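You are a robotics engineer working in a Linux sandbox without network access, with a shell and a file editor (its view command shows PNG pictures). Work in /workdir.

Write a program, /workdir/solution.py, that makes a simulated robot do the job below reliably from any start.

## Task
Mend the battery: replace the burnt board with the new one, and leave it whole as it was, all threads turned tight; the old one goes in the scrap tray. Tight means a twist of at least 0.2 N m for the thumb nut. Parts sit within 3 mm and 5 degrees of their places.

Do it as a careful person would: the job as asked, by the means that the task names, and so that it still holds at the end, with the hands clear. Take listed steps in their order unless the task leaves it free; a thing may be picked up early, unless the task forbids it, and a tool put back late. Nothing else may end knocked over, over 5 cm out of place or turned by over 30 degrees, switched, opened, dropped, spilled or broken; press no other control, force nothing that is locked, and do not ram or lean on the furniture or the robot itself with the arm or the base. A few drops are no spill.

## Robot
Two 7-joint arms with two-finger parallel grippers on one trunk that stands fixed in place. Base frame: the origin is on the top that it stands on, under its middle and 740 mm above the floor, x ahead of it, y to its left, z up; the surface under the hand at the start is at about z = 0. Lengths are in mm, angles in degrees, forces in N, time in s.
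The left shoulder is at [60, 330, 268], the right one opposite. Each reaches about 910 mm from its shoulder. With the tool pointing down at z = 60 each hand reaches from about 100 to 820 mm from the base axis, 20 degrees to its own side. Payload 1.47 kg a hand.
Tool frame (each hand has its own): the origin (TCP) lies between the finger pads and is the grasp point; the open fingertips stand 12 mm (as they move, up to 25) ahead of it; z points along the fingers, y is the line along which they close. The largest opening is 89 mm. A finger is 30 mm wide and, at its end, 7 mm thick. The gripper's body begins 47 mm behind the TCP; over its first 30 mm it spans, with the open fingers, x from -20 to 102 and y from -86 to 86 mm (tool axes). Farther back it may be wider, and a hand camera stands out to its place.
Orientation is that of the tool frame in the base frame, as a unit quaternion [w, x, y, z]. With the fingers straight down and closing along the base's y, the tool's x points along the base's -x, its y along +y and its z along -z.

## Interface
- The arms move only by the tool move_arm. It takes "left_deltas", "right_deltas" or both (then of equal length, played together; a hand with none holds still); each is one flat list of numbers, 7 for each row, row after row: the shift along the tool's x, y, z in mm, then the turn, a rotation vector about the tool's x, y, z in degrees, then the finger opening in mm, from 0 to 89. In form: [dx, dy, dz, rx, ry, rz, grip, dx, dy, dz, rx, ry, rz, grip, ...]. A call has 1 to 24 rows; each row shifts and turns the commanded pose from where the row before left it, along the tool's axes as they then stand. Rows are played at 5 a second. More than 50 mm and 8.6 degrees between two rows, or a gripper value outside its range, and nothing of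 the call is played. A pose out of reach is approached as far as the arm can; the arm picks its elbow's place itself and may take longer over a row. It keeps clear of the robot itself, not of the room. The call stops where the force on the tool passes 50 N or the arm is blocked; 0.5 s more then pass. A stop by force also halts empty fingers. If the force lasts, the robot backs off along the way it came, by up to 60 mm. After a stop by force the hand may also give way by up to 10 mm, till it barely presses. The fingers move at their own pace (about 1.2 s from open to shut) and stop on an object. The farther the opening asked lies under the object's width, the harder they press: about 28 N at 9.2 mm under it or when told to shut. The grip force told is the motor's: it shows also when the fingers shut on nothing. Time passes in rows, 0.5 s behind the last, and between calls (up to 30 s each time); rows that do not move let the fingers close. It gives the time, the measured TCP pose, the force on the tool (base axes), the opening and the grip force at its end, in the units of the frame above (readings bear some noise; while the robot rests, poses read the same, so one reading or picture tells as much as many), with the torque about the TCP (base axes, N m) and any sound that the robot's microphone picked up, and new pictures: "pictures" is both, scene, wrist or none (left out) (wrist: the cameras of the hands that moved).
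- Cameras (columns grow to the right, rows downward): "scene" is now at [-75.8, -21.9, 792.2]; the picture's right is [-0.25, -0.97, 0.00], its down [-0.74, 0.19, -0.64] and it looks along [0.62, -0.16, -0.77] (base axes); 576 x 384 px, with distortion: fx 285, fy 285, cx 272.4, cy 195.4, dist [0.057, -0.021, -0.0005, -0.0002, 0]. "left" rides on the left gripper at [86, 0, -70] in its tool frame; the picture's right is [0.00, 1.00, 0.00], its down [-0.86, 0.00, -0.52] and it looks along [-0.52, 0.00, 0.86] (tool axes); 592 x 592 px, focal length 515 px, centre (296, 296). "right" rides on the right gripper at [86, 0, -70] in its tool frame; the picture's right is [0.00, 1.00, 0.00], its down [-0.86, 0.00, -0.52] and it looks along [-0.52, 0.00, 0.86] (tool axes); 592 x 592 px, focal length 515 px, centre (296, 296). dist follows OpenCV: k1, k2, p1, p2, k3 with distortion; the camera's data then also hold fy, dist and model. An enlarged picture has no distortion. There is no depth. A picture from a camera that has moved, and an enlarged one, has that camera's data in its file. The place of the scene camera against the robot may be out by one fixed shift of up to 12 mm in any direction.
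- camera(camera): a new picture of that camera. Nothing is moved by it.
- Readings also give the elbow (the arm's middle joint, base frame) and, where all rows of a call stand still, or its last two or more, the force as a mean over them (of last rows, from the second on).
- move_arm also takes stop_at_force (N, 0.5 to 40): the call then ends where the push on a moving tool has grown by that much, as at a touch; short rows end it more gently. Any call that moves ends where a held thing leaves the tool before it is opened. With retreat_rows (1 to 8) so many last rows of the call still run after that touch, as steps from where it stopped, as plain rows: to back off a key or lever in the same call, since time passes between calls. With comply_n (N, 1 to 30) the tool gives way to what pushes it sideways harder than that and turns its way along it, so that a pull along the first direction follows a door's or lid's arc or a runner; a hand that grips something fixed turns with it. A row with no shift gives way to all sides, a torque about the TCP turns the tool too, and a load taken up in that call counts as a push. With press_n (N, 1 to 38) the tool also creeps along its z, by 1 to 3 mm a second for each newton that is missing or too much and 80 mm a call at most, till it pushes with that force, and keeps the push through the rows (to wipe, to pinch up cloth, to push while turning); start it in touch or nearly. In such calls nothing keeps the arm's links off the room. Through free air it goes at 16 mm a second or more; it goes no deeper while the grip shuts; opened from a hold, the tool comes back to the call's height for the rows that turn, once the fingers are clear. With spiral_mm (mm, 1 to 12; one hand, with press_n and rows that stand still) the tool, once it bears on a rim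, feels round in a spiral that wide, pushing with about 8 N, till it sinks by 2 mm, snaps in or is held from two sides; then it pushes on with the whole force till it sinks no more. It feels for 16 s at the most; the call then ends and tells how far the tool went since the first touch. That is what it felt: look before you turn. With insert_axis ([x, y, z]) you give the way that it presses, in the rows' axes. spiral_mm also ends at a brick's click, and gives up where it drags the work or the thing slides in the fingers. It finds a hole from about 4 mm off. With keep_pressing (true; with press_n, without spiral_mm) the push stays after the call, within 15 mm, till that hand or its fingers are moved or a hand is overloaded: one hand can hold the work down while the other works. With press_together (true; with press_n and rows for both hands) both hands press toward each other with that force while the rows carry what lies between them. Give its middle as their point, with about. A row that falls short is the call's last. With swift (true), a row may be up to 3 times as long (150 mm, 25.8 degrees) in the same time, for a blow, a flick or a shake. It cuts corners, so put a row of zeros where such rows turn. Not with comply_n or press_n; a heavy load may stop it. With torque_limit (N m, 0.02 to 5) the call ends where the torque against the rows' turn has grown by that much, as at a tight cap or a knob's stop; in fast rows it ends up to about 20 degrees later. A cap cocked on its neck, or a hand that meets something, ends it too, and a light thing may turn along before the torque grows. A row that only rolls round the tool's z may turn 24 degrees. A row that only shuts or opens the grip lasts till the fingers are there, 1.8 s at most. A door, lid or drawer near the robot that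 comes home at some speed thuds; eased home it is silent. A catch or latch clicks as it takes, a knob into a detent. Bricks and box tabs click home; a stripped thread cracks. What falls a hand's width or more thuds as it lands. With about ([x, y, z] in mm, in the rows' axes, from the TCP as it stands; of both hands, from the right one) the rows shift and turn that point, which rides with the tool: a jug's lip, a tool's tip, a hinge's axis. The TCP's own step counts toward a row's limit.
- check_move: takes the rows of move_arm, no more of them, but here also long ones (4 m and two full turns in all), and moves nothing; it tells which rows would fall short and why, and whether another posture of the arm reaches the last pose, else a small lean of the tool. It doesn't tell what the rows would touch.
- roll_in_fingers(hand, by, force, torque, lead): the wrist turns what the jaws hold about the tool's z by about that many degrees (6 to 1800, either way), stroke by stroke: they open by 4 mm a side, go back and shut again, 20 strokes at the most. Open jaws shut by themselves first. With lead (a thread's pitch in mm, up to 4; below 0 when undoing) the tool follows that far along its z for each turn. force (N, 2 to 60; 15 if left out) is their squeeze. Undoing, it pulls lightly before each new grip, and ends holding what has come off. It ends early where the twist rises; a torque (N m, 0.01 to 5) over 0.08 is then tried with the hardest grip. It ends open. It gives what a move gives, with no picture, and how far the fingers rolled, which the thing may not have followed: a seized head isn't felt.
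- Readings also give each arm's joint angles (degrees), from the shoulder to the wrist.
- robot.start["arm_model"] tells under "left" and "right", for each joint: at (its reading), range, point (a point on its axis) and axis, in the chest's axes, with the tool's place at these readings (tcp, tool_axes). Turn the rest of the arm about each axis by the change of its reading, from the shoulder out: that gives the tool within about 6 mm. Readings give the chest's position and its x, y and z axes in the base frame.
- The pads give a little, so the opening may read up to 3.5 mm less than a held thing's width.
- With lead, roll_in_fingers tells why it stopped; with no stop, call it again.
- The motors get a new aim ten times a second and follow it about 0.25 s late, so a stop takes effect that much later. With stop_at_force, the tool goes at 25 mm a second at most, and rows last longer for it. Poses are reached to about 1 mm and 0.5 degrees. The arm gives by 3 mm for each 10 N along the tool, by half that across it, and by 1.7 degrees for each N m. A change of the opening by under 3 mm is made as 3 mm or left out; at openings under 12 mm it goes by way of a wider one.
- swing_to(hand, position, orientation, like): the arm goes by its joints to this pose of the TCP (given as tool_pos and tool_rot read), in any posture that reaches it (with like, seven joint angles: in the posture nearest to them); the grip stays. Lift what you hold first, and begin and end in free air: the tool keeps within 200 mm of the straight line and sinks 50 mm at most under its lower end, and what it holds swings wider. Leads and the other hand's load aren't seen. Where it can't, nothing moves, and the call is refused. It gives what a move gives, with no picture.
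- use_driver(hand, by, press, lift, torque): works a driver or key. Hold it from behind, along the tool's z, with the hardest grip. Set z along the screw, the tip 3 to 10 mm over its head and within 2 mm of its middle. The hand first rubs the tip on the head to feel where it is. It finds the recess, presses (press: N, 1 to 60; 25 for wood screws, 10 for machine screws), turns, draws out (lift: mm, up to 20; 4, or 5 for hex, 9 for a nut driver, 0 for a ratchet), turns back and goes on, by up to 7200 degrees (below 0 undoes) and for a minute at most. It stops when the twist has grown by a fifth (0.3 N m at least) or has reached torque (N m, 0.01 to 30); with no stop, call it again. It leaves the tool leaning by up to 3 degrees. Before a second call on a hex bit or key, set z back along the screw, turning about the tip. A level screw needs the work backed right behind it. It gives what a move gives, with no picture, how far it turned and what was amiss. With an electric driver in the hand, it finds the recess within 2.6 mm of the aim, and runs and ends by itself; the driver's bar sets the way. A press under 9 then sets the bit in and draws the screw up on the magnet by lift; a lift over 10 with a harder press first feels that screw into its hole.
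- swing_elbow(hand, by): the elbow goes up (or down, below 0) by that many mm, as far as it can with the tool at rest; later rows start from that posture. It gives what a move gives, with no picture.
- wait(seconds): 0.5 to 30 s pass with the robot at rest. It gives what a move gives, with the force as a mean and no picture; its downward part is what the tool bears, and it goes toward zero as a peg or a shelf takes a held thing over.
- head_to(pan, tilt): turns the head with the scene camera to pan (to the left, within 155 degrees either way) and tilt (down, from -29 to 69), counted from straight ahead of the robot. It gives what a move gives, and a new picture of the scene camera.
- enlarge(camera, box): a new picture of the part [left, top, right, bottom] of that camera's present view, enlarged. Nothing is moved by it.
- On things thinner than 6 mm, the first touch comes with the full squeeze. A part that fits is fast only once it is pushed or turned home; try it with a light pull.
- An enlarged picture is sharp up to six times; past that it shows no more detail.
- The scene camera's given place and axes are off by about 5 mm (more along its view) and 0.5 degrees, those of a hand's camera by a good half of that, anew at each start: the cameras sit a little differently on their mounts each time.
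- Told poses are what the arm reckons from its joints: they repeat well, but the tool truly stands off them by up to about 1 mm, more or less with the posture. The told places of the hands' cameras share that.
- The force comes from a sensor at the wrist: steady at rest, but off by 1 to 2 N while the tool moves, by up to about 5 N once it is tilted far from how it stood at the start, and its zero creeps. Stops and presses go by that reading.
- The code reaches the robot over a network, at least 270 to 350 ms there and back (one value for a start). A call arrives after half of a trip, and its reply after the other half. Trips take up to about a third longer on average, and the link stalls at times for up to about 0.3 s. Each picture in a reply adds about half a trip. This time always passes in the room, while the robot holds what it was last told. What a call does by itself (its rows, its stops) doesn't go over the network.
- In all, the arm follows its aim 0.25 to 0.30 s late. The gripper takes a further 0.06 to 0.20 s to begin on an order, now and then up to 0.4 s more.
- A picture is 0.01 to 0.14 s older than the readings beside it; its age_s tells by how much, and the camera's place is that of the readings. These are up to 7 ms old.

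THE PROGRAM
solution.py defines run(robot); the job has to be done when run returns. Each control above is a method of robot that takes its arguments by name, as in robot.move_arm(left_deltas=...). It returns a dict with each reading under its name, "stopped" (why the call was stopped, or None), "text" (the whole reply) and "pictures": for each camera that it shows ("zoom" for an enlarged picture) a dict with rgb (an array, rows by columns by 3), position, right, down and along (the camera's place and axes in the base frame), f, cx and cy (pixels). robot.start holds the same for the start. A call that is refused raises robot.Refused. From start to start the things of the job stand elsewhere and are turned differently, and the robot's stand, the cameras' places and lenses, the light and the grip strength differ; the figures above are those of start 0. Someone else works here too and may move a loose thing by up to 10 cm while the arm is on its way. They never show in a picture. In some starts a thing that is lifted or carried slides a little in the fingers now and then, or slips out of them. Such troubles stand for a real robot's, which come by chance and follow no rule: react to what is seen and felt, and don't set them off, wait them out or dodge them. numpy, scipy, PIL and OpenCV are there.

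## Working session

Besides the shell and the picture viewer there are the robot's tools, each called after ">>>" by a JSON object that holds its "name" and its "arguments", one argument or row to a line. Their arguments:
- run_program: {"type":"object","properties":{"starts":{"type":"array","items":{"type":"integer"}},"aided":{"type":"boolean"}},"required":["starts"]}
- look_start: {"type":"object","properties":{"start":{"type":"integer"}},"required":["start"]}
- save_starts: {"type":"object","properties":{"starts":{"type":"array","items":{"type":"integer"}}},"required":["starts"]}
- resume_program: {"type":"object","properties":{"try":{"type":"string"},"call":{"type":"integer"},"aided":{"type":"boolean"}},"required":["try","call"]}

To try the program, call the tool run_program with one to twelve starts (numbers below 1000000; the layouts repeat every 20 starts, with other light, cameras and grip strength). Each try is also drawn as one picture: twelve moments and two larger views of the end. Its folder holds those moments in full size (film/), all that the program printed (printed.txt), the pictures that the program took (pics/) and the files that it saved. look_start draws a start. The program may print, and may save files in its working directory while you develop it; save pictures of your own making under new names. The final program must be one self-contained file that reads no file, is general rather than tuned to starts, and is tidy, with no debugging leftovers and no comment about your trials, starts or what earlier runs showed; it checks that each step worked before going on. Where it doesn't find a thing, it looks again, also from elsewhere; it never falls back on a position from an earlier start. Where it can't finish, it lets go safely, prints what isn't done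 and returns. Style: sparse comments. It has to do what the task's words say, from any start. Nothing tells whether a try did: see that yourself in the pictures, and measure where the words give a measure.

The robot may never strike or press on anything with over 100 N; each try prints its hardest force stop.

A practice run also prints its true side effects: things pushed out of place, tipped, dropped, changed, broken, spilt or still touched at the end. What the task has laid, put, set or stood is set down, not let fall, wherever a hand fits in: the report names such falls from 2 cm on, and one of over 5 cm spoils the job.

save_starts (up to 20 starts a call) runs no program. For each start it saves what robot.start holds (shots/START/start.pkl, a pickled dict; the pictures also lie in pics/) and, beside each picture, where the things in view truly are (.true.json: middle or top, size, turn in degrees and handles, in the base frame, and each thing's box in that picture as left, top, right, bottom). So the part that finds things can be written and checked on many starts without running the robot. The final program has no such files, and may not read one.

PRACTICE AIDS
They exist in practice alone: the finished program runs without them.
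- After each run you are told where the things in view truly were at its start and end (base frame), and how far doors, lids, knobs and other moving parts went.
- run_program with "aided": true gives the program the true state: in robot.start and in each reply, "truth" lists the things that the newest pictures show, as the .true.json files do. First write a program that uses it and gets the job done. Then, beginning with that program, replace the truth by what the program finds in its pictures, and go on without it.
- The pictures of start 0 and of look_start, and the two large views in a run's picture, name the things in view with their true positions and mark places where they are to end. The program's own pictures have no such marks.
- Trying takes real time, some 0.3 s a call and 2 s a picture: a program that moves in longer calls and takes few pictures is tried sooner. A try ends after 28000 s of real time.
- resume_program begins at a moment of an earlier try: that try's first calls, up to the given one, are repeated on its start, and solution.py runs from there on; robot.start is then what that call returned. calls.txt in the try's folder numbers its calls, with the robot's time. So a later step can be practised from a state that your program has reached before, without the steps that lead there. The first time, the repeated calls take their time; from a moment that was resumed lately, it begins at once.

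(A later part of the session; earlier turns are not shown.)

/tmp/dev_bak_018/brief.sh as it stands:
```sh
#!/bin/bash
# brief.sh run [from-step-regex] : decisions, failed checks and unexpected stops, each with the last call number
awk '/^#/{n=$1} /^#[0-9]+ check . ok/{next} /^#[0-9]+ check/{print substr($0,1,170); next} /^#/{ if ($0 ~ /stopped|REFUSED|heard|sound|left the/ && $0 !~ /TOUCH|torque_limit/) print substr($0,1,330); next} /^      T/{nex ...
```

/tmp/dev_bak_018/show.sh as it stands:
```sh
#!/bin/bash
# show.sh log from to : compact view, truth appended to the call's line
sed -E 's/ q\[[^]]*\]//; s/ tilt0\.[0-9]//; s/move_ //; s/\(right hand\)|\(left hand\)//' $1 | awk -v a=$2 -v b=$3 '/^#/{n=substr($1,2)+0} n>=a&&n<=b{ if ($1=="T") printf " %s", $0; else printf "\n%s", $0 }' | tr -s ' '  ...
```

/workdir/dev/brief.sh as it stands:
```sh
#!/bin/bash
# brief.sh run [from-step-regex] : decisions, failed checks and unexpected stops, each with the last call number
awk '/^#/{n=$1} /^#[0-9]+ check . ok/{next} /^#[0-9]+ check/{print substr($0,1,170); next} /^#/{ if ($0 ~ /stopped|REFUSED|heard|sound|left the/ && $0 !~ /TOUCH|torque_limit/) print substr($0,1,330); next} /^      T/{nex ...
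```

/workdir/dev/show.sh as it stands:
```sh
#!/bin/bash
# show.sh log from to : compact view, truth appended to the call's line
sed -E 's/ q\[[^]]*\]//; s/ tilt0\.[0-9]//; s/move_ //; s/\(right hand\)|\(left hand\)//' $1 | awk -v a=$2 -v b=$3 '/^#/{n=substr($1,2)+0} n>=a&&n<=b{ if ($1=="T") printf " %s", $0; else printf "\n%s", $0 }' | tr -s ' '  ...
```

View /workdir/runs/021_start106/pics/000_scene.png

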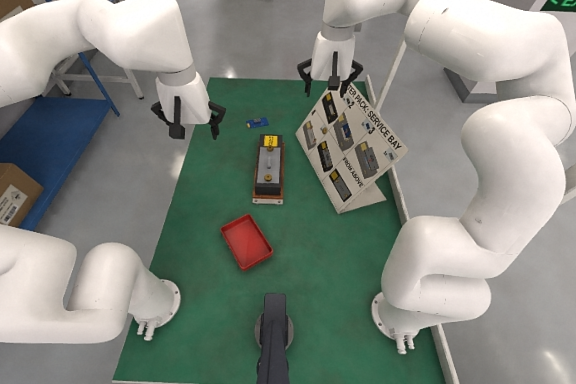

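```bash
cd /workdir; dev/brief.sh 021_start107 "take off a" | cut -c1-220 | head -120
```

```text
#63 == take off a thumb nut
#66 pack (260.0 -90.9 0.0|-90.2 0.0) 0.80
#82 in hand thumb nut [-0.61 -0.27 -2.3 ] [ 0.02 0.23 -0. ] 0.92 1 (360.8 119.4 67.7|89.8 0.3)
#87 put thumb nut [0. 0. 0.] height 0.19
#91 seen thumb nut 0.90 (360.3 120.1 0.1|0.0 0.0) 0
#91 == take off a thumb nut
#95 pack (259.8 -91.5 0.4|-90.0 0.0) 0.97
#112 in hand thumb nut [ 0.62 -0.05 -0.52] [-0.12 -0.01 0. ] 0.81 1 (359.1 -300.6 69.9|-90.3 0.2)
#117 put thumb nut [0. 0. 0.] height 0.19
#121 seen thumb nut 0.90 (360.3 -300.1 0.1|-0.0 0.0) 0
#121 == take off the hatch
#121 way hatch right 2.2 grip 180/0 (360.0 220.0 0.0|-0.0 0.0) rolls -44 -119 stretch 227 551 z 152
#125 seen hatch 0.98 (259.7 -122.0 68.1|89.9 0.1) 0
#136 in hand hatch [ 0.16 0.59 -4.55] [-0.38 0.26 0.11] 0.91 1 (360.1 219.8 64.6|-0.1 0.7)
#139 put hatch [0. 0. 0.] height -0.14
#143 seen hatch 1.00 (360.8 220.4 -0.2|-0.2 0.1) 0
#143 == put the burnt board in the scrap tray
#143 way burnt board left 3.1 grip 0/15 (220.0 -360.0 4.0|-96.0 0.0) rolls 27 22 stretch 361 572 z 136
#147 check L left hand would fall short: row 16, 17, 18 (row 16: the arm would meet the other arm; short by 12.0 mm and 0.0 degrees; no clear posture reaches the last pos
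#148 check L left hand would fall short: row 16, 17, 18 (row 16: the arm would meet the other arm; short by 13.0 mm and 0.0 degrees; no clear posture reaches the last pos
#149 check L left hand would fall short: row 15, 16, 17 (row 15: the arm would meet the other arm; short by 13.0 mm and 0.0 degrees; no clear posture reaches the last pos
#150 check L left hand would fall short: row 14, 15, 16 (row 14: the arm would meet the other arm; short by 12.0 mm and 0.0 degrees; no clear posture reaches the last pos
#150 way burnt board left 3.5 grip 0/0 (231.5 -346.1 4.0|-96.0 0.0) rolls 24 20 stretch 422 622 z 133
#151 check L left hand would fall short: row 18 (row 18: the arm would meet the other arm; short by 32.0 mm and 0.0 degrees; another posture of the arm reaches the last p
#154 seen burnt board 0.98 (259.8 -120.0 50.4|-90.0 0.1) 0
#165 in hand burnt board [ 0.58 -0.15 0.77] [ 0.37 -0.39 0.08] 0.93 1 (231.2 -348.8 76.2|-95.8 0.7)
#165 seen scrap tray 0.80 (214.8 -349.8 0.6|83.8 0.1) 0
#170 put burnt board [0. 0. 0.] height -0.18
#174 seen burnt board 0.97 (226.5 -335.5 4.7|-96.6 0.1) 0
#174 seen scrap tray 0.92 (213.8 -355.3 0.5|83.8 0.1) 0
#174 == fit the new board
#174 way new board right 1.6 grip 0/0 (260.3 -119.5 50.0|-90.0 0.0) rolls -61 136 stretch 407 222 z 148
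#175 check L left hand would fall short: row 2, 3, 4, 5, 6, 7, 8, 9, 10 (row 2: the arm would meet the other arm; short by 54.0 mm and 2.0 degrees; another posture of the
#176 check L left hand would fall short: row 2, 3, 4, 5, 6, 7, 8, 9, 10 (row 2: the arm would meet the other arm; short by 47.0 mm and 2.0 degrees; another posture of the
#177 check L left hand would fall short: row 1, 2, 3, 4, 5, 6, 7, 8, 9, 10 (row 1: the arm would meet the other arm; short by 22.0 mm and 0.0 degrees; another posture of 
#184 seen new board 0.96 (197.4 133.7 0.5|133.1 0.0) 0
#192 MISSING new board
#194 check R right hand would fall short: row 2, 3 (row 2: the arm would meet the other arm; short by 44.0 mm and 0.0 degrees; another posture of the arm reaches the last
#195 check R right hand would fall short: row 2, 3 (row 2: the arm would meet the other arm; short by 44.0 mm and 0.0 degrees; another posture of the arm reaches the last
#196 check R right hand would fall short: row 1, 2, 3 (row 1: the arm would meet the other arm; short by 59.0 mm and 0.0 degrees; another posture of the arm reaches the l
#197 check R right hand would fall short: row 1, 2, 3 (row 1: the arm would meet the other arm; short by 89.0 mm and 0.0 degrees; another posture of the arm reaches the l
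#198 seen new board 0.85 (167.9 209.1 0.4|133.1 0.0) 0
#198 way new board right 0.6 grip 180/0 (259.8 -121.5 50.0|-90.0 0.0) rolls 126 -44 stretch 474 220 z 148
#199 check R right hand would fall short: row 5, 6, 7, 8, 9, 10, 11 (row 5: the arm would meet the other arm; short by 4.0 mm and 8.0 degrees; another posture of the arm 
#200 check R right hand would fall short: row 5, 6, 7, 8, 9, 10, 11 (row 5: the arm would meet the other arm; short by 4.0 mm and 8.0 degrees; another posture of the arm 
#201 check R right hand would fall short: row 2, 3, 4, 5, 6, 7, 8, 9, 10, 11 (row 2: the arm would meet the other arm; short by 13.0 mm and 27.0 degrees; another posture 
#202 check R right hand would fall short: row 1, 2, 3, 4, 5, 6, 7, 8, 9, 10, 11 (row 1: the arm would meet the other arm; short by 59.0 mm and 0.0 degrees; another postur
#202 way new board right 2.5 grip 180/-15 (259.8 -121.5 50.0|-90.0 0.0) rolls 119 -38 stretch 439 274 z 149
#203 check R right hand would fall short: row 10 (row 10: the arm would meet the other arm; short by 12.0 mm and 0.0 degrees; another posture of the arm reaches the last 
#204 check R right hand would fall short: row 10 (row 10: the arm would meet the other arm; short by 12.0 mm and 0.0 degrees; another posture of the arm reaches the last 
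#205 check R right hand would fall short: row 2, 3, 4, 5, 6, 7, 8, 9, 10, 11, 12 (row 2: the arm would meet the other arm; short by 9.0 mm and 25.0 degrees; another postu
#206 check R right hand would fall short: row 1, 2, 3, 4, 5, 6, 7, 8, 9, 10, 11, 12, 13, 14 (row 1: the arm would meet the other arm; short by 59.0 mm and 0.0 degrees; an
#206 way new board right 3.3 grip -90/0 (259.8 -121.5 50.0|-90.0 0.0) rolls 36 -134 stretch 474 220 z 148
#207 check R right hand would fall short: row 2, 3, 4, 5, 6, 7, 8 (row 2: the arm would meet the other arm; short by 14.0 mm and 15.0 degrees; another posture of the arm 
#208 check R right hand would fall short: row 2, 3, 4, 5, 6, 7, 8 (row 2: the arm would meet the other arm; short by 14.0 mm and 15.0 degrees; another posture of the arm 
#209 check R right hand would fall short: row 2, 3, 4, 5, 6, 7, 8 (row 2: the arm would meet the other arm; short by 27.0 mm and 29.0 degrees; another posture of the arm 
#210 check R right hand would fall short: row 1, 2, 3, 4, 5, 6, 7, 8 (row 1: the arm would meet the other arm; short by 59.0 mm and 0.0 degrees; another posture of the ar
#210 way new board right 3.4 grip 0/0 (259.8 -121.5 50.0|-90.0 0.0) rolls -54 136 stretch 474 220 z 148
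#211 check R right hand would fall short: row 2, 3, 4, 5, 6, 7, 8, 9 (row 2: the arm would meet the other arm; short by 28.0 mm and 0.0 degrees; another posture of the ar
#212 check R right hand would fall short: row 2, 3, 4, 5, 6, 7, 8, 9 (row 2: the arm would meet the other arm; short by 28.0 mm and 0.0 degrees; another posture of the ar
#213 check R right hand would fall short: row 2, 3, 4, 5, 6, 7, 8, 9 (row 2: the arm would meet the other arm; short by 42.0 mm and 0.0 degrees; another posture of the ar
#214 check R right hand would fall short: row 1, 2, 3, 4, 5, 6, 7, 8, 9 (row 1: the arm would meet the other arm; short by 59.0 mm and 0.0 degrees; another posture of the
#214 way new board right 3.5 grip 0/15 (259.8 -121.5 50.0|-90.0 0.0) rolls -61 142 stretch 439 274 z 149
#215 check R right hand would fall short: row 2, 3, 5, 6, 7, 8, 9 (row 2: the arm would meet the other arm; short by 53.0 mm and 12.0 degrees; another posture of the arm 
#216 check R right hand would fall short: row 2, 3, 5, 6, 7, 8, 9 (row 2: the arm would meet the other arm; short by 53.0 mm and 12.0 degrees; another posture of the arm 
#217 check R right hand would fall short: row 2, 3, 5, 6, 7, 8, 9 (row 2: the arm would meet the other arm; short by 64.0 mm and 14.0 degrees; another posture of the arm 
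#218 check R right hand would fall short: row 1, 2, 3, 4, 5, 6, 7, 8, 9 (row 1: the arm would meet the other arm; short by 59.0 mm and 0.0 degrees; another posture of the
#218 way new board right 3.8 grip 0/25 (259.8 -121.5 50.0|-90.0 0.0) rolls -67 144 stretch 421 311 z 210
#219 check R right hand would fall short: row 2, 5, 6, 7, 8, 9, 10, 11, 12, 13, 14 (row 2: the arm would meet the other arm; short by 40.0 mm and 19.0 degrees; another po
#220 check R right hand would fall short: row 2, 5, 6, 7, 8, 9, 10, 11, 12, 13, 14 (row 2: the arm would meet the other arm; short by 40.0 mm and 19.0 degrees; another po
#221 check R right hand would fall short: row 2, 3, 5, 6, 7, 8, 9, 10, 11, 12, 13, 14 (row 2: the arm would meet the other arm; short by 52.0 mm and 25.0 degrees; another
#222 check R right hand would fall short: row 1, 2, 3, 5, 6, 7, 8, 9, 10, 11, 12, 13, 14 (row 1: the arm would meet the other arm; short by 59.0 mm and 0.0 degrees; anoth
#222 way new board right 4.0 grip 90/0 (259.8 -121.5 50.0|-90.0 0.0) rolls -144 46 stretch 474 220 z 148
#223 check R right hand would fall short: row 4, 5, 6, 7, 8 (row 4: the arm would meet the other arm; short by 28.0 mm and 30.0 degrees; another posture of the arm reache
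#224 check R right hand would fall short: row 4, 5, 6, 7, 8 (row 4: the arm would meet the other arm; short by 28.0 mm and 31.0 degrees; another posture of the arm reache
#225 check R right hand would fall short: row 2, 3, 4, 5, 6, 7, 8 (row 2: the arm would meet the other arm; short by 26.0 mm and 29.0 degrees; another posture of the arm 
#226 check R right hand would fall short: row 1, 2, 3, 4, 5, 6, 7, 8 (row 1: the arm would meet the other arm; short by 59.0 mm and 0.0 degrees; another posture of the ar
#226 way new board right 5.1 grip 0/35 (259.8 -121.5 50.0|-90.0 0.0) rolls -75 145 stretch 408 346 z 210
#227 check R right hand would fall short: row 5, 6, 7, 8, 9 (row 5: the arm would meet the other arm; short by 111.0 mm and 0.0 degrees; another posture of the arm reache
#228 check R right hand would fall short: row 5, 6, 7, 8, 9 (row 5: the arm would meet the other arm; short by 111.0 mm and 0.0 degrees; another posture of the arm reache
#229 check R right hand would fall short: row 2, 5, 6, 7, 8, 9 (row 2: the arm would meet the other arm; short by 42.0 mm and 34.0 degrees; another posture of the arm rea
#230 check R right hand would fall short: row 1, 2, 3, 5, 6, 7, 8, 9 (row 1: the arm would meet the other arm; short by 59.0 mm and 0.0 degrees; another posture of the ar
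#230 way new board right 5.8 grip -90/-15 (259.8 -121.5 50.0|-90.0 0.0) rolls 33 -124 stretch 531 177 z 149
#231 check R right hand would fall short: row 3, 4, 5, 6, 7, 8 (row 3: the arm would meet the other arm; short by 3.0 mm and 3.0 degrees; another posture of the arm reach
#232 check R right hand would fall short: row 4, 5, 6, 7, 8 (row 4: the arm would meet the other arm; short by 34.0 mm and 33.0 degrees; another posture of the arm reache
#233 check R right hand would fall short: row 2, 3, 4, 5, 6, 7, 8 (row 2: the arm would meet the other arm; short by 30.0 mm and 30.0 degrees; another posture of the arm 
#234 check R right hand would fall short: row 1, 2, 3, 4, 5, 6, 7, 8 (row 1: the arm would meet the other arm; short by 59.0 mm and 0.0 degrees; another posture of the ar
#234 way new board right 6.1 grip 90/15 (259.8 -121.5 50.0|-90.0 0.0) rolls -147 56 stretch 531 177 z 149
#235 check R right hand would fall short: row 4, 5, 6, 7, 8 (row 4: the arm would meet the other arm; short by 31.0 mm and 31.0 degrees; another posture of the arm reache
#236 check R right hand would fall short: row 4, 5, 6, 7, 8, 16 (row 4: the arm would meet the other arm; short by 31.0 mm and 31.0 degrees; another posture of the arm re
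#237 check R right hand would fall short: row 2, 3, 4, 5, 6, 7, 8 (row 2: the arm would meet the other arm; short by 29.0 mm and 29.0 degrees; another posture of the arm 
#238 check R right hand would fall short: row 1, 2, 3, 4, 5, 6, 7, 8 (row 1: the arm would meet the other arm; short by 59.0 mm and 0.0 degrees; another posture of the ar
#238 way new board right 6.6 grip 0/45 (259.8 -121.5 50.0|-90.0 0.0) rolls -83 145 stretch 400 381 z 210
#241 seen new board 0.94 (167.7 208.9 0.2|133.1 0.0) 0
#253 in hand new board [ 1.86 -0.02 0.03] [-0.37 -0.85 0.32] 0.80 1 (258.4 -73.4 100.5|-89.7 1.1)
#253 pack (259.9 -91.4 0.5|-90.1 0.1) 0.91
#258 put new board [0. 0. 0.] height 0.67
#262 seen new board 0.89 (260.5 -122.2 50.6|-90.1 0.0) 0
#262 pack (260.0 -91.5 0.6|-90.1 0.0) 0.94
#262 == fit the hatch
#262 way hatch right 0.0 grip 180/0 (259.9 -121.5 68.0|-90.1 0.0) rolls -118 -44 stretch 551 227 z 153
#266 seen hatch 0.98 (361.3 220.3 -0.0|-0.2 0.0) 0
#276 in hand hatch [-0.39 0.04 -0.08] [0.21 0.17 0.02] 0.94 1 (258.1 -121.9 138.2|-90.4 0.4)
#276 pack (260.0 -91.5 0.0|-90.1 0.0) 0.00
#280 put hatch [0. 0. 0.] height 0.32
#284 seen hatch 0.97 (260.1 -120.9 68.2|90.0 0.1) 0
#284 pack (259.3 -91.2 0.6|-90.0 0.0) 0.86
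#284 == screw a thumb nut on tight
#284 way thumb nut right 0.0 grip 90/0 (259.3 -51.2 78.0|-90.0 0.0) rolls -34 54 stretch 465 280 z 158
#287 seen thumb nut 0.94 (359.9 120.5 0.1|0.0 0.0) 0
#298 in hand thumb nut [ 1.23 0.42 -0.19] [-0.4 -0.1 -0. ] 0.96 1 (257.0 -51.9 147.2|84.3 0.4)
#298 pack (259.9 -91.4 -0.2|-90.0 0.0) 0.91
#300 in hand thumb nut [-0.09 -0.09 -0.14] [ 0.2 0.34 -0. ] 0.99 1 (258.7 -51.6 86.3|84.3 0.0)
#305 nut [0. 0. 0.] height 78.37
#329 strokes 10 turns 6.638888888888888
#347 twists [ 0.08 -0.01 0.17 0.32 0.25 0.21 0.14 0.11 0.06 0.05 0.21 0.29 0.23 0.2 ]
#349 seated [ 0.26 -0.35 -0.44] 0.90
#349 == screw a thumb nut on tight
#349 way thumb nut right 0.2 grip -90/0 (259.8 -191.4 78.0|120.0 0.0) rolls 96 5 stretch 226 187 z 158
#353 seen thumb nut 0.90 (360.4 -299.4 0.1|0.0 0.0) 0
```

```bash
cd /workdir; dev/brief.sh 021_start107 "take off a" | cut -c1-220 | sed -n '121,$p'; grep -n "seated" runs/021*/log.txt runs/018*/log.txt | cut -c1-120
```

```text
#362 in hand thumb nut [-0.22 0.45 -2.67] [ 0.31 -1.29 0. ] 1.00 1 (259.9 -191.9 145.0|-115.4 1.3)
#362 pack (259.4 -93.8 0.1|-90.0 0.0) 0.98
#364 in hand thumb nut [-0.21 -0.14 -0.12] [-0.24 0.17 0. ] 0.99 1 (259.1 -193.8 86.6|-115.4 0.4)
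#367 nut [0. 0. 0.] height 80.32
#369 in hand thumb nut [0.42 0.03 0.01] [-0.15 -0.09 -0. ] 1.00 1 (258.8 -193.8 87.2|-115.3 0.2)
#374 nut [0. 0. 0.] height 80.13
#377 nut [1.4 0. 0. ] height 80.23
#379 in hand thumb nut [ 0.08 -0.13 0.11] [ 0.06 -0.01 -0. ] 0.99 1 (260.4 -194.0 87.3|-115.3 0.2)
#381 nut [-1.4 0. 0. ] height 80.14
#387 nut [0.7 1.21 0. ] height 80.24
#390 nut [-0.7 -1.21 0. ] height 80.14
#392 in hand thumb nut [-0.09 0.19 0.25] [ 0.03 -0.37 0. ] 1.00 1 (259.4 -195.4 87.3|-115.3 0.5)
#394 nut [-0.7 1.21 0. ] height 80.29
#400 nut [ 0.7 -1.21 0. ] height 80.39
#404 nut [2.7 0. 0. ] height 80.29
#406 in hand thumb nut [-0.02 -0.06 0.07] [ 0.01 -0.11 0. ] 1.00 1 (262.7 -195.8 87.3|-115.3 0.1)
#410 nut [-2.7 0. 0. ] height 80.47
#416 nut [1.35 2.34 0. ] height 80.37
#420 nut [-1.35 -2.34 0. ] height 80.16
#422 in hand thumb nut [0.44 0.11 0.3 ] [-0.06 -0.54 -0. ] 1.00 1 (260.6 -197.3 87.4|-115.3 0.7)
#425 nut [-1.35 2.34 0. ] height 80.88
#431 nut [ 1.35 -2.34 0. ] height 78.98
#455 strokes 10 turns 6.638888888888888
#473 twists [ 0.08 -0.01 0.14 0.27 0.21 0.2 0.12 0. 0.06 0. 0.17 0.28 0.22 0.16]
#475 seated [-0.15 0.13 -3.25] 0.84
#475 step()
#475 self.carry(nut, goals, partial(self.screw_on, x))
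#475 elif (setter or self.put)(arm, targets):
#475 ~~~~~~~~~~~~~~~~~~~~^^^^^^^^^^^^^^
#475 raise Trouble("a thumb nut is tight but doesn't sit on the hatch")
#475 <run_path>.Trouble: a thumb nut is tight but doesn't sit on the hatch
runs/021_start101/log.txt:466:   seated [-0.01  0.12 -0.4 ] 0.90
runs/021_start101/log.txt:584:   seated [-0.13 -0.03  0.45] 0.88
runs/021_start107/log.txt:569:   seated [ 0.26 -0.35 -0.44] 0.90
runs/021_start107/log.txt:819:   seated [-0.15  0.13 -3.25] 0.84
runs/021_start108/log.txt:443:   seated [ 0.12 -0.03  0.31] 0.96
runs/021_start108/log.txt:552:   seated [-0.21  0.79  0.55] 0.96
runs/021_start111/log.txt:725:   seated [ 0.2  -0.11  0.23] 0.98
runs/021_start111/log.txt:840:   seated [-0.02  0.08  0.67] 0.92
runs/021_start112/log.txt:1052:   seated [ 0.2  -0.07  0.49] 0.96
runs/021_start112/log.txt:1157:   seated [-0.18  0.57  0.07] 0.98
runs/021_start113/log.txt:454:   seated [ 0.34 -0.27  0.68] 0.94
runs/021_start113/log.txt:561:   seated [-0.07  0.16  0.36] 0.90
runs/021_start116/log.txt:527:   seated [-0.8  -0.06 -0.55] 0.92
runs/021_start116/log.txt:632:   seated [-0.09 -0.01 -0.94] 0.88
runs/021_start118/log.txt:484:   seated [ 0.18 -0.17 -0.49] 0.88
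runs/021_start118/log.txt:650:   seated [-0.76  0.76 -1.51] 0.86
runs/021_start119/log.txt:500:   seated [ 0.12 -0.15  0.12] 0.90
runs/021_start119/log.txt:611:   seated [ 0.12 -0.16  0.18] 0.90
runs/018_start14/log.txt:467:   seated [ 0.03  0.33 -0.66] 0.90
runs/018_start14/log.txt:591:   seated [0.08 0.32 0.35] 0.92
runs/018_start4/log.txt:496:   seated [ 0.19 -0.1   0.34] 0.94
runs/018_start4/log.txt:597:   seated [ 0.06 -0.06  0.63] 0.90
runs/018_start5/log.txt:480:   seated [-0.1  -0.08  0.13] 0.96
```

```bash
cd /workdir; dev/brief.sh 021_start112 "take off a" | grep -v "check [LR]" | cut -c1-200
```

```text
#63 == take off a thumb nut
#67 pack (258.7 -40.2 -0.1|-90.1 0.0) 0.96
#84 in hand thumb nut [-2.77 -0.3 -2.9 ] [-0.27 5.55 0.01] 0.81 1 (376.0 79.4 69.3|-0.1 5.4)
#89 put thumb nut [0. 0. 0.] height -0.13
#93 seen thumb nut 0.92 (380.6 80.3 0.1|-0.0 0.0) 0
#93 == take off a thumb nut
#96 pack (258.6 -41.0 -0.1|-90.1 0.1) 0.87
#108 move_ R t297 n24 g13.0 p[259.0,-139.5,108.2] yaw164.0 tilt0.6 q[82,-36,-43,163,-32,49,-96] F[-0.2,0.6,0.1] Mz-0.01 gap25.2/28 stopped in row 24 (right hand): the force on the tool passed its limi
#113 seen thumb nut 1.00 (269.3 -142.9 50.0|-0.0 0.0) 1
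#113 way thumb nut right 16.3 grip 120/57 (240.0 180.0 0.0|89.9 0.0) rolls -116 -18 stretch 252 575 z 150
#116 seen thumb nut 0.77 (255.9 -136.5 72.4|0.0 3.1) 0
#116 way thumb nut right 1.5 grip 0/0 (260.0 180.0 0.0|89.9 0.0) rolls 43 -21 stretch 211 472 z 153
#119 seen thumb nut 0.94 (255.0 -140.0 72.2|-0.0 0.0) 0
#127 in hand thumb nut [4.38 0.6 4.92] [ 0.02 0.58 -0. ] 0.83 1 (259.9 184.1 74.9|89.9 0.4)
#132 put thumb nut [0. 0. 0.] height 3.37
#136 seen thumb nut 0.86 (260.3 179.1 0.1|0.0 0.0) 0
#136 == take off the hatch
#136 way hatch right 1.8 grip 180/0 (420.0 180.0 0.0|-30.1 0.0) rolls -37 -95 stretch 263 548 z 152
#139 seen hatch 0.97 (258.1 -70.8 67.8|89.9 0.1) 0
#147 in hand hatch [1.1 0.2 0.01] [-0.35 -0.24 -0.07] 0.89 1 (420.0 180.0 70.4|-30.2 0.5)
#151 put hatch [0. 0. 0.] height -0.39
#155 seen hatch 1.00 (419.9 179.6 -0.3|149.8 0.0) 0
#155 == put the burnt board in the scrap tray
#155 way burnt board left 2.2 grip 0/0 (212.0 -312.0 4.0|-111.2 0.0) rolls 27 35 stretch 375 584 z 133
#161 seen burnt board 0.98 (259.4 -70.7 50.1|-89.7 0.1) 0
#171 in hand burnt board [ 0.51 0.18 -0.77] [-0.24 -0.12 0.26] 0.94 1 (209.3 -311.7 72.1|-110.9 0.6)
#171 seen scrap tray 0.82 (204.2 -313.0 -1.2|70.1 0.1) 0
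#176 put burnt board [0. 0. 0.] height 0.10
#180 seen burnt board 0.99 (204.5 -312.7 3.5|-110.4 0.1) 0
#180 seen scrap tray 0.99 (204.4 -311.9 -1.0|70.0 0.1) 0
#180 == fit the new board
#180 way new board left 6.4 grip -90/25 (260.0 -70.0 50.0|-89.8 0.0) rolls 132 123 stretch 187 435 z 145
#184 way new board left 7.1 grip -90/15 (260.0 -70.0 50.0|-89.8 0.0) rolls 125 121 stretch 157 410 z 149
#188 way new board left 7.7 grip -90/35 (260.0 -70.0 50.0|-89.8 0.0) rolls 136 124 stretch 219 461 z 140
#192 way new board left 7.9 grip 90/-25 (260.0 -70.0 50.0|-89.8 0.0) rolls -48 -57 stretch 187 435 z 145
#195 seen new board 0.76 (48.1 135.3 1.0|-108.2 0.1) 0
#204 in hand new board [-1.3 -0.63 3.67] [-0.23 9.61 0.38] 0.73 6 (285.7 -69.5 116.2|-89.5 9.9)
#204 pack (259.4 -40.3 0.4|-89.5 0.0) 0.98
#209 put new board [0. 0. 0.] height 7.64
#211 in hand new board [ 0.24 0.21 -0.53] [-0.22 0.03 0.16] 0.76 1 (257.6 -69.1 79.5|-89.4 0.4)
#216 put new board [0. 0. 0.] height 7.01
#218 in hand new board [ 0.08 -0.34 -0.04] [-0.24 0.02 0.33] 0.76 2 (257.2 -69.6 80.2|-89.2 0.6)
#223 put new board [1.4 0. 0. ] height 7.37
#225 in hand new board [-0.23 0.43 0.22] [-0.13 -0.02 -0.04] 0.76 1 (257.3 -69.8 80.5|-89.7 0.4)
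#230 put new board [-1.4 0. 0. ] height 11.70
#232 in hand new board [ 0.17 -0.35 0.25] [-0.14 -0.02 0.11] 0.76 1 (257.6 -67.4 79.7|-89.3 0.4)
#237 put new board [0.7 1.21 0. ] height 13.15
#239 in hand new board [-0.28 0.07 -0.21] [-0.15 0.03 0. ] 0.76 1 (259.3 -69.0 80.1|-89.5 0.3)
#244 put new board [-0.7 -1.21 0. ] height 7.44
#246 in hand new board [ 0.25 -0.09 0.11] [-0.11 0.05 0.07] 0.76 1 (257.3 -67.4 80.0|-89.4 0.4)
#251 put new board [-0.7 1.21 0. ] height 13.35
#253 in hand new board [-0.07 -0.23 -0.06] [-0.12 0.05 0.09] 0.76 1 (259.9 -66.9 79.9|-89.3 0.3)
#258 put new board [ 0.7 -1.21 0. ] height 7.79
#260 in hand new board [ 0.32 0.5 -0.04] [ 0.05 -0.08 -0.11] 0.76 1 (257.7 -66.9 80.2|-89.4 0.4)
#264 in hand new board [-0.39 -0.23 0.11] [-0.05 0.14 -0.05] 0.76 1 (277.1 301.5 67.9|-89.5 0.2)
#269 put new board [0. 0. 0.] height 8.27
#271 in hand new board [ 0.05 -0.06 -0.39] [ 0.15 -0.02 -0.07] 0.76 1 (258.8 303.1 30.2|-89.6 0.3)
#276 put new board [0. 0. 0.] height 8.57
#278 in hand new board [0.05 0.01 0.13] [ 0.13 0.06 -0.07] 0.76 1 (258.8 303.2 30.4|-89.6 0.4)
#282 in hand new board [-0.25 0.25 0.19] [ 0.21 -0.07 -0.19] 0.77 1 (277.7 -68.2 117.2|-89.6 0.2)
#282 pack (259.5 -40.2 0.2|-89.5 0.0) 1.00
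#286 put new board [0. 0. 0.] height 10.60
#288 in hand new board [ 0.32 -0.2 -0.3 ] [-0.01 -0. -0.02] 0.76 1 (259.9 -66.9 80.6|-89.8 0.3)
#293 put new board [0. 0. 0.] height 7.49
#295 in hand new board [-0.28 0.09 -0.09] [-0.08 0.16 -0.05] 0.77 1 (259.5 -66.3 80.0|-89.7 0.2)
#300 put new board [1.4 0. 0. ] height 6.90
#302 in hand new board [-0.1 -0.08 0.14] [-0.12 0.05 0.07] 0.77 1 (259.8 -67.1 80.6|-89.6 0.2)
#306 put new board [-1.4 0. 0. ] height 11.34
#308 in hand new board [0.5 0.02 0.06] [-0.23 -0.2 0.21] 0.77 1 (260.8 -64.6 79.8|-89.4 0.3)
#313 put new board [0.7 1.21 0. ] height 6.90
#315 in hand new board [-0.2 0.02 0.13] [-0.15 0.13 0.03] 0.76 1 (261.1 -65.6 80.0|-89.2 0.5)
#320 put new board [-0.7 -1.21 0. ] height 7.02
#322 in hand new board [ 0.23 -0.23 0.23] [-0.27 -0.14 0.27] 0.77 1 (259.3 -64.4 80.5|-89.4 0.2)
#327 put new board [-0.7 1.21 0. ] height 13.45
#329 in hand new board [ 1.11 -0.94 0.84] [-0.52 -0.43 0.41] 0.81 1 (263.0 -64.3 80.5|-89.0 0.7)
#334 put new board [ 0.7 -1.21 0. ] height 13.78
#336 in hand new board [-0.07 0.37 0.12] [ 0.02 -0. 0.03] 0.80 1 (259.6 -64.8 80.2|-89.4 0.1)
#340 in hand new board [-1.65 0.42 -1.13] [0.14 0.56 0.03] 0.76 1 (111.6 -120.4 66.8|-29.7 0.9)
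#345 put new board [0. 0. 0.] height 7.76
#347 in hand new board [ 0.11 0.24 -0.19] [ 0.09 0.14 -0.06] 0.76 1 (100.5 -133.8 29.3|-29.8 0.5)
#350 put new board [0. 0. 0.] height 7.57
#352 in hand new board [-0.2 0.13 0.11] [-0.03 -0.09 -0.09] 0.76 1 (100.7 -134.5 29.3|-29.8 0.3)
#356 in hand new board [ 0.17 -0.04 0.21] [-0.04 -0.02 -0.04] 0.75 6 (279.6 -66.5 116.9|-89.2 0.3)
#356 pack (259.3 -39.7 0.3|-89.6 0.0) 1.00
#361 put new board [0. 0. 0.] height 7.69
#363 in hand new board [ 0.69 -0.06 -0.03] [-0.29 -0.07 0.15] 0.77 1 (261.7 -64.9 80.2|-89.3 0.4)
#366 put new board [0. 0. 0.] height 7.87
#368 in hand new board [-0.21 -0.16 0.16] [-0.13 0.08 0.06] 0.79 1 (261.1 -65.2 80.1|-89.7 0.1)
#371 put new board [1.4 0. 0. ] height 7.83
#373 in hand new board [-0.14 0.68 -0.23] [0.04 0.14 0.06] 0.76 1 (261.7 -66.1 79.9|-89.3 0.3)
#377 put new board [-1.4 0. 0. ] height 8.10
#379 in hand new board [-0. -0.49 -0.1 ] [-0.23 -0.09 0.15] 0.77 1 (262.4 -65.0 80.2|-89.6 0.4)
#384 put new board [0.7 1.21 0. ] height 8.31
#386 in hand new board [-0.05 0.3 0.08] [-0.04 0.14 0.04] 0.76 1 (263.4 -67.2 80.1|-89.5 0.3)
#391 put new board [-0.7 -1.21 0. ] height 7.68
#393 in hand new board [-0.13 -0.06 0.1 ] [-0.07 0.02 0.04] 0.77 1 (261.3 -66.7 80.2|-89.5 0.4)
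#397 put new board [-0.7 1.21 0. ] height 12.19
#399 in hand new board [ 0.12 -0.01 -0.06] [-0.43 0.33 0.37] 0.77 1 (264.7 -66.7 79.8|-89.3 0.6)
#404 put new board [ 0.7 -1.21 0. ] height 11.73
#406 in hand new board [ 0.09 -0.19 0.21] [ 0.13 -0.39 -0.04] 0.76 1 (262.1 -68.7 80.3|-89.7 0.3)
#411 in hand new board [ 0.67 0.39 -3.22] [ 0.5 -8.46 -0.1 ] 0.75 5 (608.2 121.4 63.6|0.3 8.3)
#414 put new board [0. 0. 0.] height 0.95
#418 seen new board 0.62 (600.9 99.3 -0.1|-2.4 1.9) 0
#418 way new board left 2.5 grip 90/0 (259.6 -69.7 50.0|-89.6 0.0) rolls -111 -64 stretch 518 375 z 350
#421 seen new board 0.93 (600.8 100.1 -0.5|-1.8 0.2) 0
#432 in hand new board [ 0.75 -0.18 0.74] [-0.13 0.26 0.11] 0.97 1 (264.5 -67.2 121.2|-89.4 0.4)
#432 pack (259.6 -39.7 0.3|-89.6 0.0) 1.00
#436 put new board [0. 0. 0.] height -0.06
#440 seen new board 0.89 (259.0 -69.7 50.3|-89.5 0.0) 0
#440 pack (259.4 -39.8 0.3|-89.7 0.0) 1.00
#440 == fit the hatch
#440 way hatch left 0.0 grip 0/0 (259.6 -69.8 68.0|-89.7 0.0) rolls 8 26 stretch 314 379 z 153
#443 seen hatch 1.00 (420.9 179.5 -0.2|150.1 0.2) 0
#454 in hand hatch [ 1.01 0.02 -1.05] [-0.59 -0.14 0.09] 0.93 1 (264.1 -68.5 137.6|-89.4 0.7)
#454 pack (259.4 -39.8 0.0|-89.7 0.0) 0.00
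#459 put hatch [0. 0. 0.] height -0.75
#463 seen hatch 0.96 (259.5 -70.2 67.6|90.2 0.1) 0
#463 pack (259.6 -40.0 0.1|-89.8 0.0) 0.97
#463 == screw a thumb nut on tight
#463 way thumb nut right 1.0 grip 0/0 (259.4 0.0 78.0|-59.8 0.0) rolls 52 119 stretch 445 321 z 158
#469 seen thumb nut 0.94 (380.8 80.2 0.0|0.0 0.0) 0
#481 in hand thumb nut [2.37 0.07 0.31] [-0.12 -0.8 -0. ] 0.94 1 (254.5 -0.7 147.8|179.1 0.4)
#481 pack (258.2 -39.9 -0.3|-90.2 0.0) 1.00
#483 in hand thumb nut [-0.21 0.05 0.09] [ 0.36 0.38 -0. ] 0.96 1 (256.8 -0.2 86.6|179.1 0.5)
#487 nut [0. 0. 0.] height 77.99
#511 strokes 10 turns 6.638888888888888
#529 twists [0.04 0.19 0.26 0.37 0.28 0.23 0.18 0.14 0.09 0.1 0.26 0.31 0.22 0.19]
#531 seated [ 0.2 -0.07 0.49] 0.96
#531 == screw a thumb nut on tight
#531 way thumb nut right 0.0 grip 60/0 (257.9 -139.9 78.0|-90.2 0.0) rolls 9 74 stretch 471 215 z 155
#534 seen thumb nut 0.90 (260.2 179.1 0.1|0.0 0.0) 0
#544 in hand thumb nut [ 2.19 0.31 -0.08] [ 0.32 -0.82 0. ] 0.99 1 (255.6 -139.1 147.8|104.1 1.1)
#544 pack (258.1 -40.4 0.0|-90.1 0.0) 0.66
#546 in hand thumb nut [-0.25 0.22 0.02] [-0.07 0.36 0. ] 1.00 1 (258.0 -141.1 87.6|104.5 0.3)
#551 nut [0. 0. 0.] height 78.02
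#575 strokes 10 turns 6.638888888888888
#593 twists [0.23 0.22 0.15 0.11 0.08 0.14 0.28 0.27 0.24 0.18 0.13 0.1 0.06 0.22]
#595 seated [-0.18 0.57 0.07] 0.98
#595 == check the closed pack
#598 closed 0.76
```

```bash
cd /workdir; dev/show.sh runs/021_start112/log.txt 96 114 260; dev/show.sh runs/021_start112/log.txt 193 211 260; ls runs/021_start112/pics | tr '\n' ' ' | cut -c1-1500
```

```text
#96 R {'pictures': 'wrist'} t226 n1 g60.0 p[258.0,-140.1,168.7] yaw-75.3 F[-0.5,0.4,0.8] Mz-0.01 gap59.5/0 
 pack (258.6 -41.0 -0.1|-90.1 0.1) 0.87
#97 R t228 n3 g36.0 p[257.8,-140.9,120.6] yaw-75.3 F[-0.4,0.6,0.8] Mz-0.01 gap35.7/0 
#98 R {'stop_at_force': 8} t230 n6 g36.0 p[257.8,-140.8,98.8] yaw-75.3 F[-0.4,0.3,0.8] Mz-0.01 gap35.7/0 
#99 R t233 n12 g0.0 p[259.1,-140.5,100.0] yaw163.9 F[4.2,3.3,-3.8] Mz-0.03 gap25.2/28 T (thumbn,[259,-141,80],148,0)
#100 R t240 n24 g0.0 p[259.2,-140.6,99.9] yaw163.4 F[4.4,4.9,-6.0] Mz-0.04 gap25.2/28 T (thumbn,[259,-141,81],28,0)
#101 R t248 n24 g13.0 p[259.4,-140.6,100.7] yaw163.4 F[6.7,3.0,-5.6] Mz-0.04 gap25.2/28 T (thumbn,[259,-141,81],-92,0)
#102 R t254 n24 g13.0 p[259.8,-140.6,101.8] yaw163.9 F[6.7,2.4,-4.1] Mz-0.05 gap25.2/28 T (thumbn,[259,-141,82],148,0)
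#103 R t262 n24 g13.0 p[259.0,-140.6,101.8] yaw163.6 F[4.9,3.3,-5.9] Mz-0.04 gap25.2/27 T (thumbn,[259,-141,83],28,0)
#104 R t269 n24 g13.0 p[259.6,-140.4,103.4] yaw163.6 F[7.1,2.0,-4.0] Mz-0.04 gap25.2/28 T (thumbn,[259,-141,83],-92,0)
#105 R t276 n24 g13.0 p[259.5,-140.7,104.4] yaw163.6 F[4.2,3.4,-3.4] Mz-0.03 gap25.2/27 T (thumbn,[259,-141,84],148,0)
#106 R t283 n24 g13.0 p[259.4,-140.6,104.9] yaw163.7 F[6.7,2.4,-4.1] Mz-0.04 gap25.2/28 T (thumbn,[259,-141,85],29,0)
#107 R t290 n24 g13.0 p[259.7,-140.8,105.7] yaw163.7 F[6.7,1.9,-3.7] Mz-0.05 gap25.2/28 T (thumbn,[259,-141,85],-91,0)
#108 R t297 n24 g13.0 p[259.0,-139.5,108.2] yaw164.0 F[-0.2,0.6,0.1] Mz-0.01 gap25.2/28 stopped in row 24 : the force on the tool passed its limit at 50 N (the readings are from after the stop); the commanded pose is now the measured one T (thumbn,[260,-140,88
#109 R t299 n1 g36.0 p[259.2,-139.4,108.4] yaw163.9 F[-0.3,0.5,0.8] Mz-0.01 gap35.7/0 T (scooter,[259,-40,44],-90,0) (thumbn,[260,-140,85],150,0)
#110 R t300 n2 g36.0 p[258.3,-139.5,148.5] yaw163.9 F[-0.5,0.6,0.4] Mz-0.02 gap35.7/0 
#111 check R ok
#112 R t302 n6 g89.0 p[258.0,-139.7,240.8] yaw163.9 F[-0.2,0.3,0.5] Mz-0.01 gap88.7/0 
#113 R {'pictures': 'wrist'} t304 n1 g89.0 p[258.1,-139.8,240.5] yaw163.9 F[-0.1,0.2,0.6] Mz-0.02 gap88.7/0 
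 sight thumb nut 0 (267.7 -142.7 50.0|0.0 0.0) (269.9 -143.0 50.1|0.2 0.0) 0.59 1.00
 sight thumb nut 0 (267.7 -142.7 50.0|0.0 0.0) (266.2 -142.0 62.3|0.1 6.1) 0.76 1.00
 sight thumb nut 1 (267.7 -142.7 50.0|0.0 0.0) (269.3 -142.9 50.0|-0.0 0.0) 1.00 1.00
 sight thumb nut 1 (267.7 -142.7 50.0|0.0 0.0) (268.1 -142.6 55.3|0.0 3.3) 0.47 1.00
 sight thumb nut 2 (259.7 -134.7 50.0|-86.7 0.0) (266.2 -133.9 50.0|-94.0 0.0) 0.31 0.70
 sight thumb nut 2 (259.7 -134.7 50.0|-86.7 0.0) (266.1 -135.7 50.8|-90.4 4.2) 0.31 0.73
 sight thumb nut 0 (259.7 -141.1 70.0|0.0 0.0) (261.5 -140.8 70.1|0.0 0.0) 0.84 1.00
 sight thumb nut 0 (259.7 -141.1 70.0|0.0 0.0) (258.1 -139.9 77.2|0.0 2.0) 0.98 1.00
 sight thumb nut 1 (259.7 -141.1 70.0|0.0 0.0) (261.4 -140.9 70.0|0.1 0.0) 0.47 1.00
 sight thumb nut 1 (259.7 -141.1 70.0|0.0 0.0) (259.8 -140.4 80.2|0.2 8.6) 0.86 1.00
 sight thumb nut 2 (259.7 -133.1 70.0|-135.2 0.0) (264.1 -137.3 70.0|-141.1 0.0) 0.28 0.65
 sight thumb nut 2 (259.7 -133.1 70.0|-135.2 0.0) (263.0 -137.1 70.3|-134.2 2.7) 0.24 0.66
 sight thumb nut 0 (256.1 -139.1 80.0|0.0 0.0) (257.4 -139.8 80.0|0.0 0.0) 1.00 1.00
 sight thumb nut 0 (256.1 -139.1 80.0|0.0 0.0) (255.5 -139.2 82.2|0.1 4.7) 1.00 1.00
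 sight thumb nut 1 (256.1 -139.1 80.0|0.0 0.0) (257.6 -139.9 80.1|0.0 0.0) 0.57 1.00
 sight thumb nut 1 (256.1 -139.1 80.0|0.0 0.0) (256.4 -139.5 86.9|0.1 5.5) 0.98 1.00
 sight thumb nut 2 (251.1 -134.1 80.0|-86.7 0.0) (255.2 -132.8 80.0|-89.4 0.0) 0.22 0.75
 sight thumb nut 2 (251.1 -134.1 80.0|-86.7 0.0) (254.9 -133.8 80.0|-89.0 2.6) 0.22 0.75
 seen thumb nut 1.00 (269.3 -142.9 50.0|-0.0 0.0) 1
 way thumb nut right 16.3 grip 120/57 (240.0 180.0 0.0|89.9 0.0) rolls -116 -18 stretch 252 575 z 150
#114 check R ok

#193 check L ok
#194 L t447 n19 g60.0 p[84.5,118.9,97.0] yaw-21.7 tilt25.5 F[0.7,-0.2,0.4] Mz0.00 gap59.8/0 
#195 L {'pictures': 'wrist'} t448 n1 g60.0 p[84.6,118.8,97.1] yaw-21.7 tilt25.4 F[0.4,0.1,0.3] Mz0.00 gap59.8/0 
 sight new board 0 (46.0 132.5 0.0|-107.9 0.0) (48.1 135.3 1.0|-108.2 0.1) 0.76 0.84
 sight new board 0 (46.0 132.5 0.0|-107.9 0.0) (48.3 135.2 1.2|-108.1 0.2) 0.76 0.84
 sight new board 0 (52.1 130.1 5.4|-107.9 12.0) (48.3 135.2 1.2|-108.1 0.2) 0.76 0.84
 sight new board 0 (52.1 130.1 5.4|-107.9 12.0) (48.3 135.2 1.2|-108.1 0.2) 0.76 0.84
 sight new board 0 (58.4 127.6 11.0|-107.9 25.0) (61.7 122.3 14.1|-117.9 26.5) 0.30 0.14
 sight new board 0 (58.4 127.6 11.0|-107.9 25.0) (57.4 126.5 14.3|-105.9 4.9) 0.42 0.28
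 sight new board 0 (65.6 124.8 17.4|-107.9 42.0) (64.5 128.6 20.6|-108.7 42.5) 0.13 -0.06
 sight new board 0 (65.6 124.8 17.4|-107.9 42.0) (73.4 123.1 17.6|-99.7 15.7) 0.26 0.19
 sight new board 0 (57.3 128.1 10.0|-107.9 12.0) (48.3 135.2 1.2|-108.1 0.2) 0.76 0.84
 sight new board 0 (57.3 128.1 10.0|-107.9 12.0) (61.2 123.4 14.7|-110.2 5.3) 0.60 0.25
 sight new board 0 (68.9 123.5 20.3|-107.9 25.0) (64.4 128.6 16.3|-103.9 16.9) 0.12 0.16
 sight new board 0 (68.9 123.5 20.3|-107.9 25.0) (69.4 107.6 27.1|-95.3 13.1) 0.32 0.05
 sight new board 0 (82.2 118.2 32.1|-107.9 42.0) (77.6 118.8 30.1|-106.4 34.4) 0.09 -0.13
 sight new board 0 (82.2 118.2 32.1|-107.9 42.0) (81.3 118.0 32.0|-110.5 39.2) 0.07 -0.08
 seen new board 0.76 (48.1 135.3 1.0|-108.2 0.1) 0
#196 L t451 n2 g36.0 p[63.8,129.9,66.7] yaw-18.3 tilt25.4 F[0.3,0.4,0.6] Mz0.02 gap36.0/0 
#197 L t452 n2 g36.0 p[66.4,128.9,66.0] yaw-18.2 tilt25.0 F[0.0,0.6,0.4] Mz0.02 gap36.0/0 
#198 L {'stop_at_force': 8} t455 n10 g36.0 p[51.5,133.9,33.2] yaw-18.4 tilt25.0 F[0.2,0.3,0.7] Mz0.01 gap36.0/0 
#199 L t457 n1 g17.0 p[51.9,134.0,33.3] yaw-18.3 tilt25.0 F[0.7,0.3,0.5] Mz0.04 gap29.9/28 T (newboa,[48,136,8],-108,0)
#200 L {'stop_at_force': 12} t459 n5 g17.0 p[51.9,134.6,53.2] yaw-18.3 tilt24.9 F[0.3,0.1,0.5] Mz0.00 gap29.9/28 T (newboa,[48,136,28],-108,0)
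#201 L t460 n2 g17.0 p[52.2,134.7,89.1] yaw-18.2 tilt25.0 F[0.6,0.4,0.0] Mz0.02 gap29.9/28 T (newboa,[49,137,64],-108,0)
#202 check L ok
#203 L t464 n13 g17.0 p[291.4,-69.1,144.8] yaw0.2 tilt25.3 F[0.3,0.2,-0.1] Mz0.00 gap29.9/28 T (newboa,[286,-69,120],-90,0)
#204 L {'pictures': 'wrist'} t465 n1 g17.0 p[291.2,-68.9,145.0] yaw0.1 tilt25.3 F[0.3,0.2,0.2] Mz0.01 gap29.9/28 
 in hand new board [-1.3 -0.63 3.67] [-0.23 9.61 0.38] 0.73 6 (285.7 -69.5 116.2|-89.5 9.9)
 pack (259.4 -40.3 0.4|-89.5 0.0) 0.98
#205 L t467 n3 g17.0 p[256.9,-68.6,108.9] yaw0.0 tilt15.6 F[0.3,0.5,0.0] Mz0.01 gap29.9/28 T (newboa,[256,-69,84],-90,9)
#206 L t468 n2 g17.0 p[260.4,-70.0,109.0] yaw0.6 tilt15.2 F[0.2,0.3,-0.4] Mz0.01 gap29.9/28 T (newboa,[260,-70,84],-90,10)
#207 L t470 n2 g17.0 p[260.7,-70.2,109.9] yaw0.0 tilt15.7 F[0.1,0.1,-0.1] Mz-0.01 gap29.9/28 T (newboa,[259,-70,85],-90,9)
#208 L t471 n2 g17.0 p[259.5,-70.0,109.4] yaw0.1 tilt15.2 F[0.6,0.1,0.1] Mz0.00 gap29.9/28 T (newboa,[259,-70,85],-90,10)
#209 L {'stop_at_force': 4} t475 n22 g17.0 p[259.4,-69.8,87.0] yaw0.0 tilt15.3 F[-0.3,0.0,1.2] Mz0.00 gap29.9/28 stopped in row 18 : TOUCH T (newboa,[259,-70,62],-90,9)
 put new board [0. 0. 0.] height 7.64
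#210 L t477 n2 g17.0 p[258.1,-68.8,109.5] yaw0.2 tilt15.7 F[0.7,0.5,0.0] Mz0.01 gap29.9/29 T (newboa,[257,-69,84],-90,9)
#211 L {'pictures': 'wrist'} t478 n1 g17.0 p[258.0,-68.9,109.4] yaw0.2 tilt15.7 F[0.5,0.6,-0.1] Mz0.01 gap29.9/28 
 in hand new board [ 0.24 0.21 -0.53] [-0.22 0.03 0.16] 0.76 1 (257.6 -69.1 79.5|-89.4 0.4)
000_left.json 000_left.png 000_right.json 000_right.png 000_scene.json 000_scene.png 001_scene.json 001_scene.png 007_left.json 007_left.png 011_left.json 011_left.png 015_left.json 015_left.png 019_left.json 019_left.png 020_scene.json 020_scene.png 023_right.json 023_right.png 027_right.json 027_right.png 031_right.json 031_right.png 035_right.json 035_right.png 037_scene.json 037_scene.png 043_left.json 043_left.png 047_left.json 047_left.png 051_left.json 051_left.png 054_left.json 054_left.png 058_left.json 058_left.png 066_right.json 066_right.png 069_right.json 069_right.png 073_right.json 073_right.png 077_right.json 077_right.png 080_right.json 080_right.png 086_right.json 086_right.png 109_right.json 109_right.png 119_right.json 119_right.png 122_right.json 122_right.png 145_right.json 145_right.png 148_right.json 148_right.png 152_right.json 152_right.png 161_right.json 161_right.png 171_right.json 171_right.png 174_right.json 174_right.png 183_right.json 183_right.png 191_right.json 191_right.png 198_left.json 198_left.png 209_left.json 209_left.png 218_left.json 218_left.png 234_left.json 234_left.png 243_left.json 243_left.png 251_left.json 251_left.png 258_left.json 258_left.png 266_left.json 266_left.png 273_left.json 273_left.png 281_left.json 281_left.png 288_left.json 288_left.png 296_left.json 296_left.png 303_left.json 303_left.png 307_left.json 307_left.png 315_left.json 315_left.png 322_left.json 322_left.png 326_left.json 326_left.png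 332_left.json 332
```

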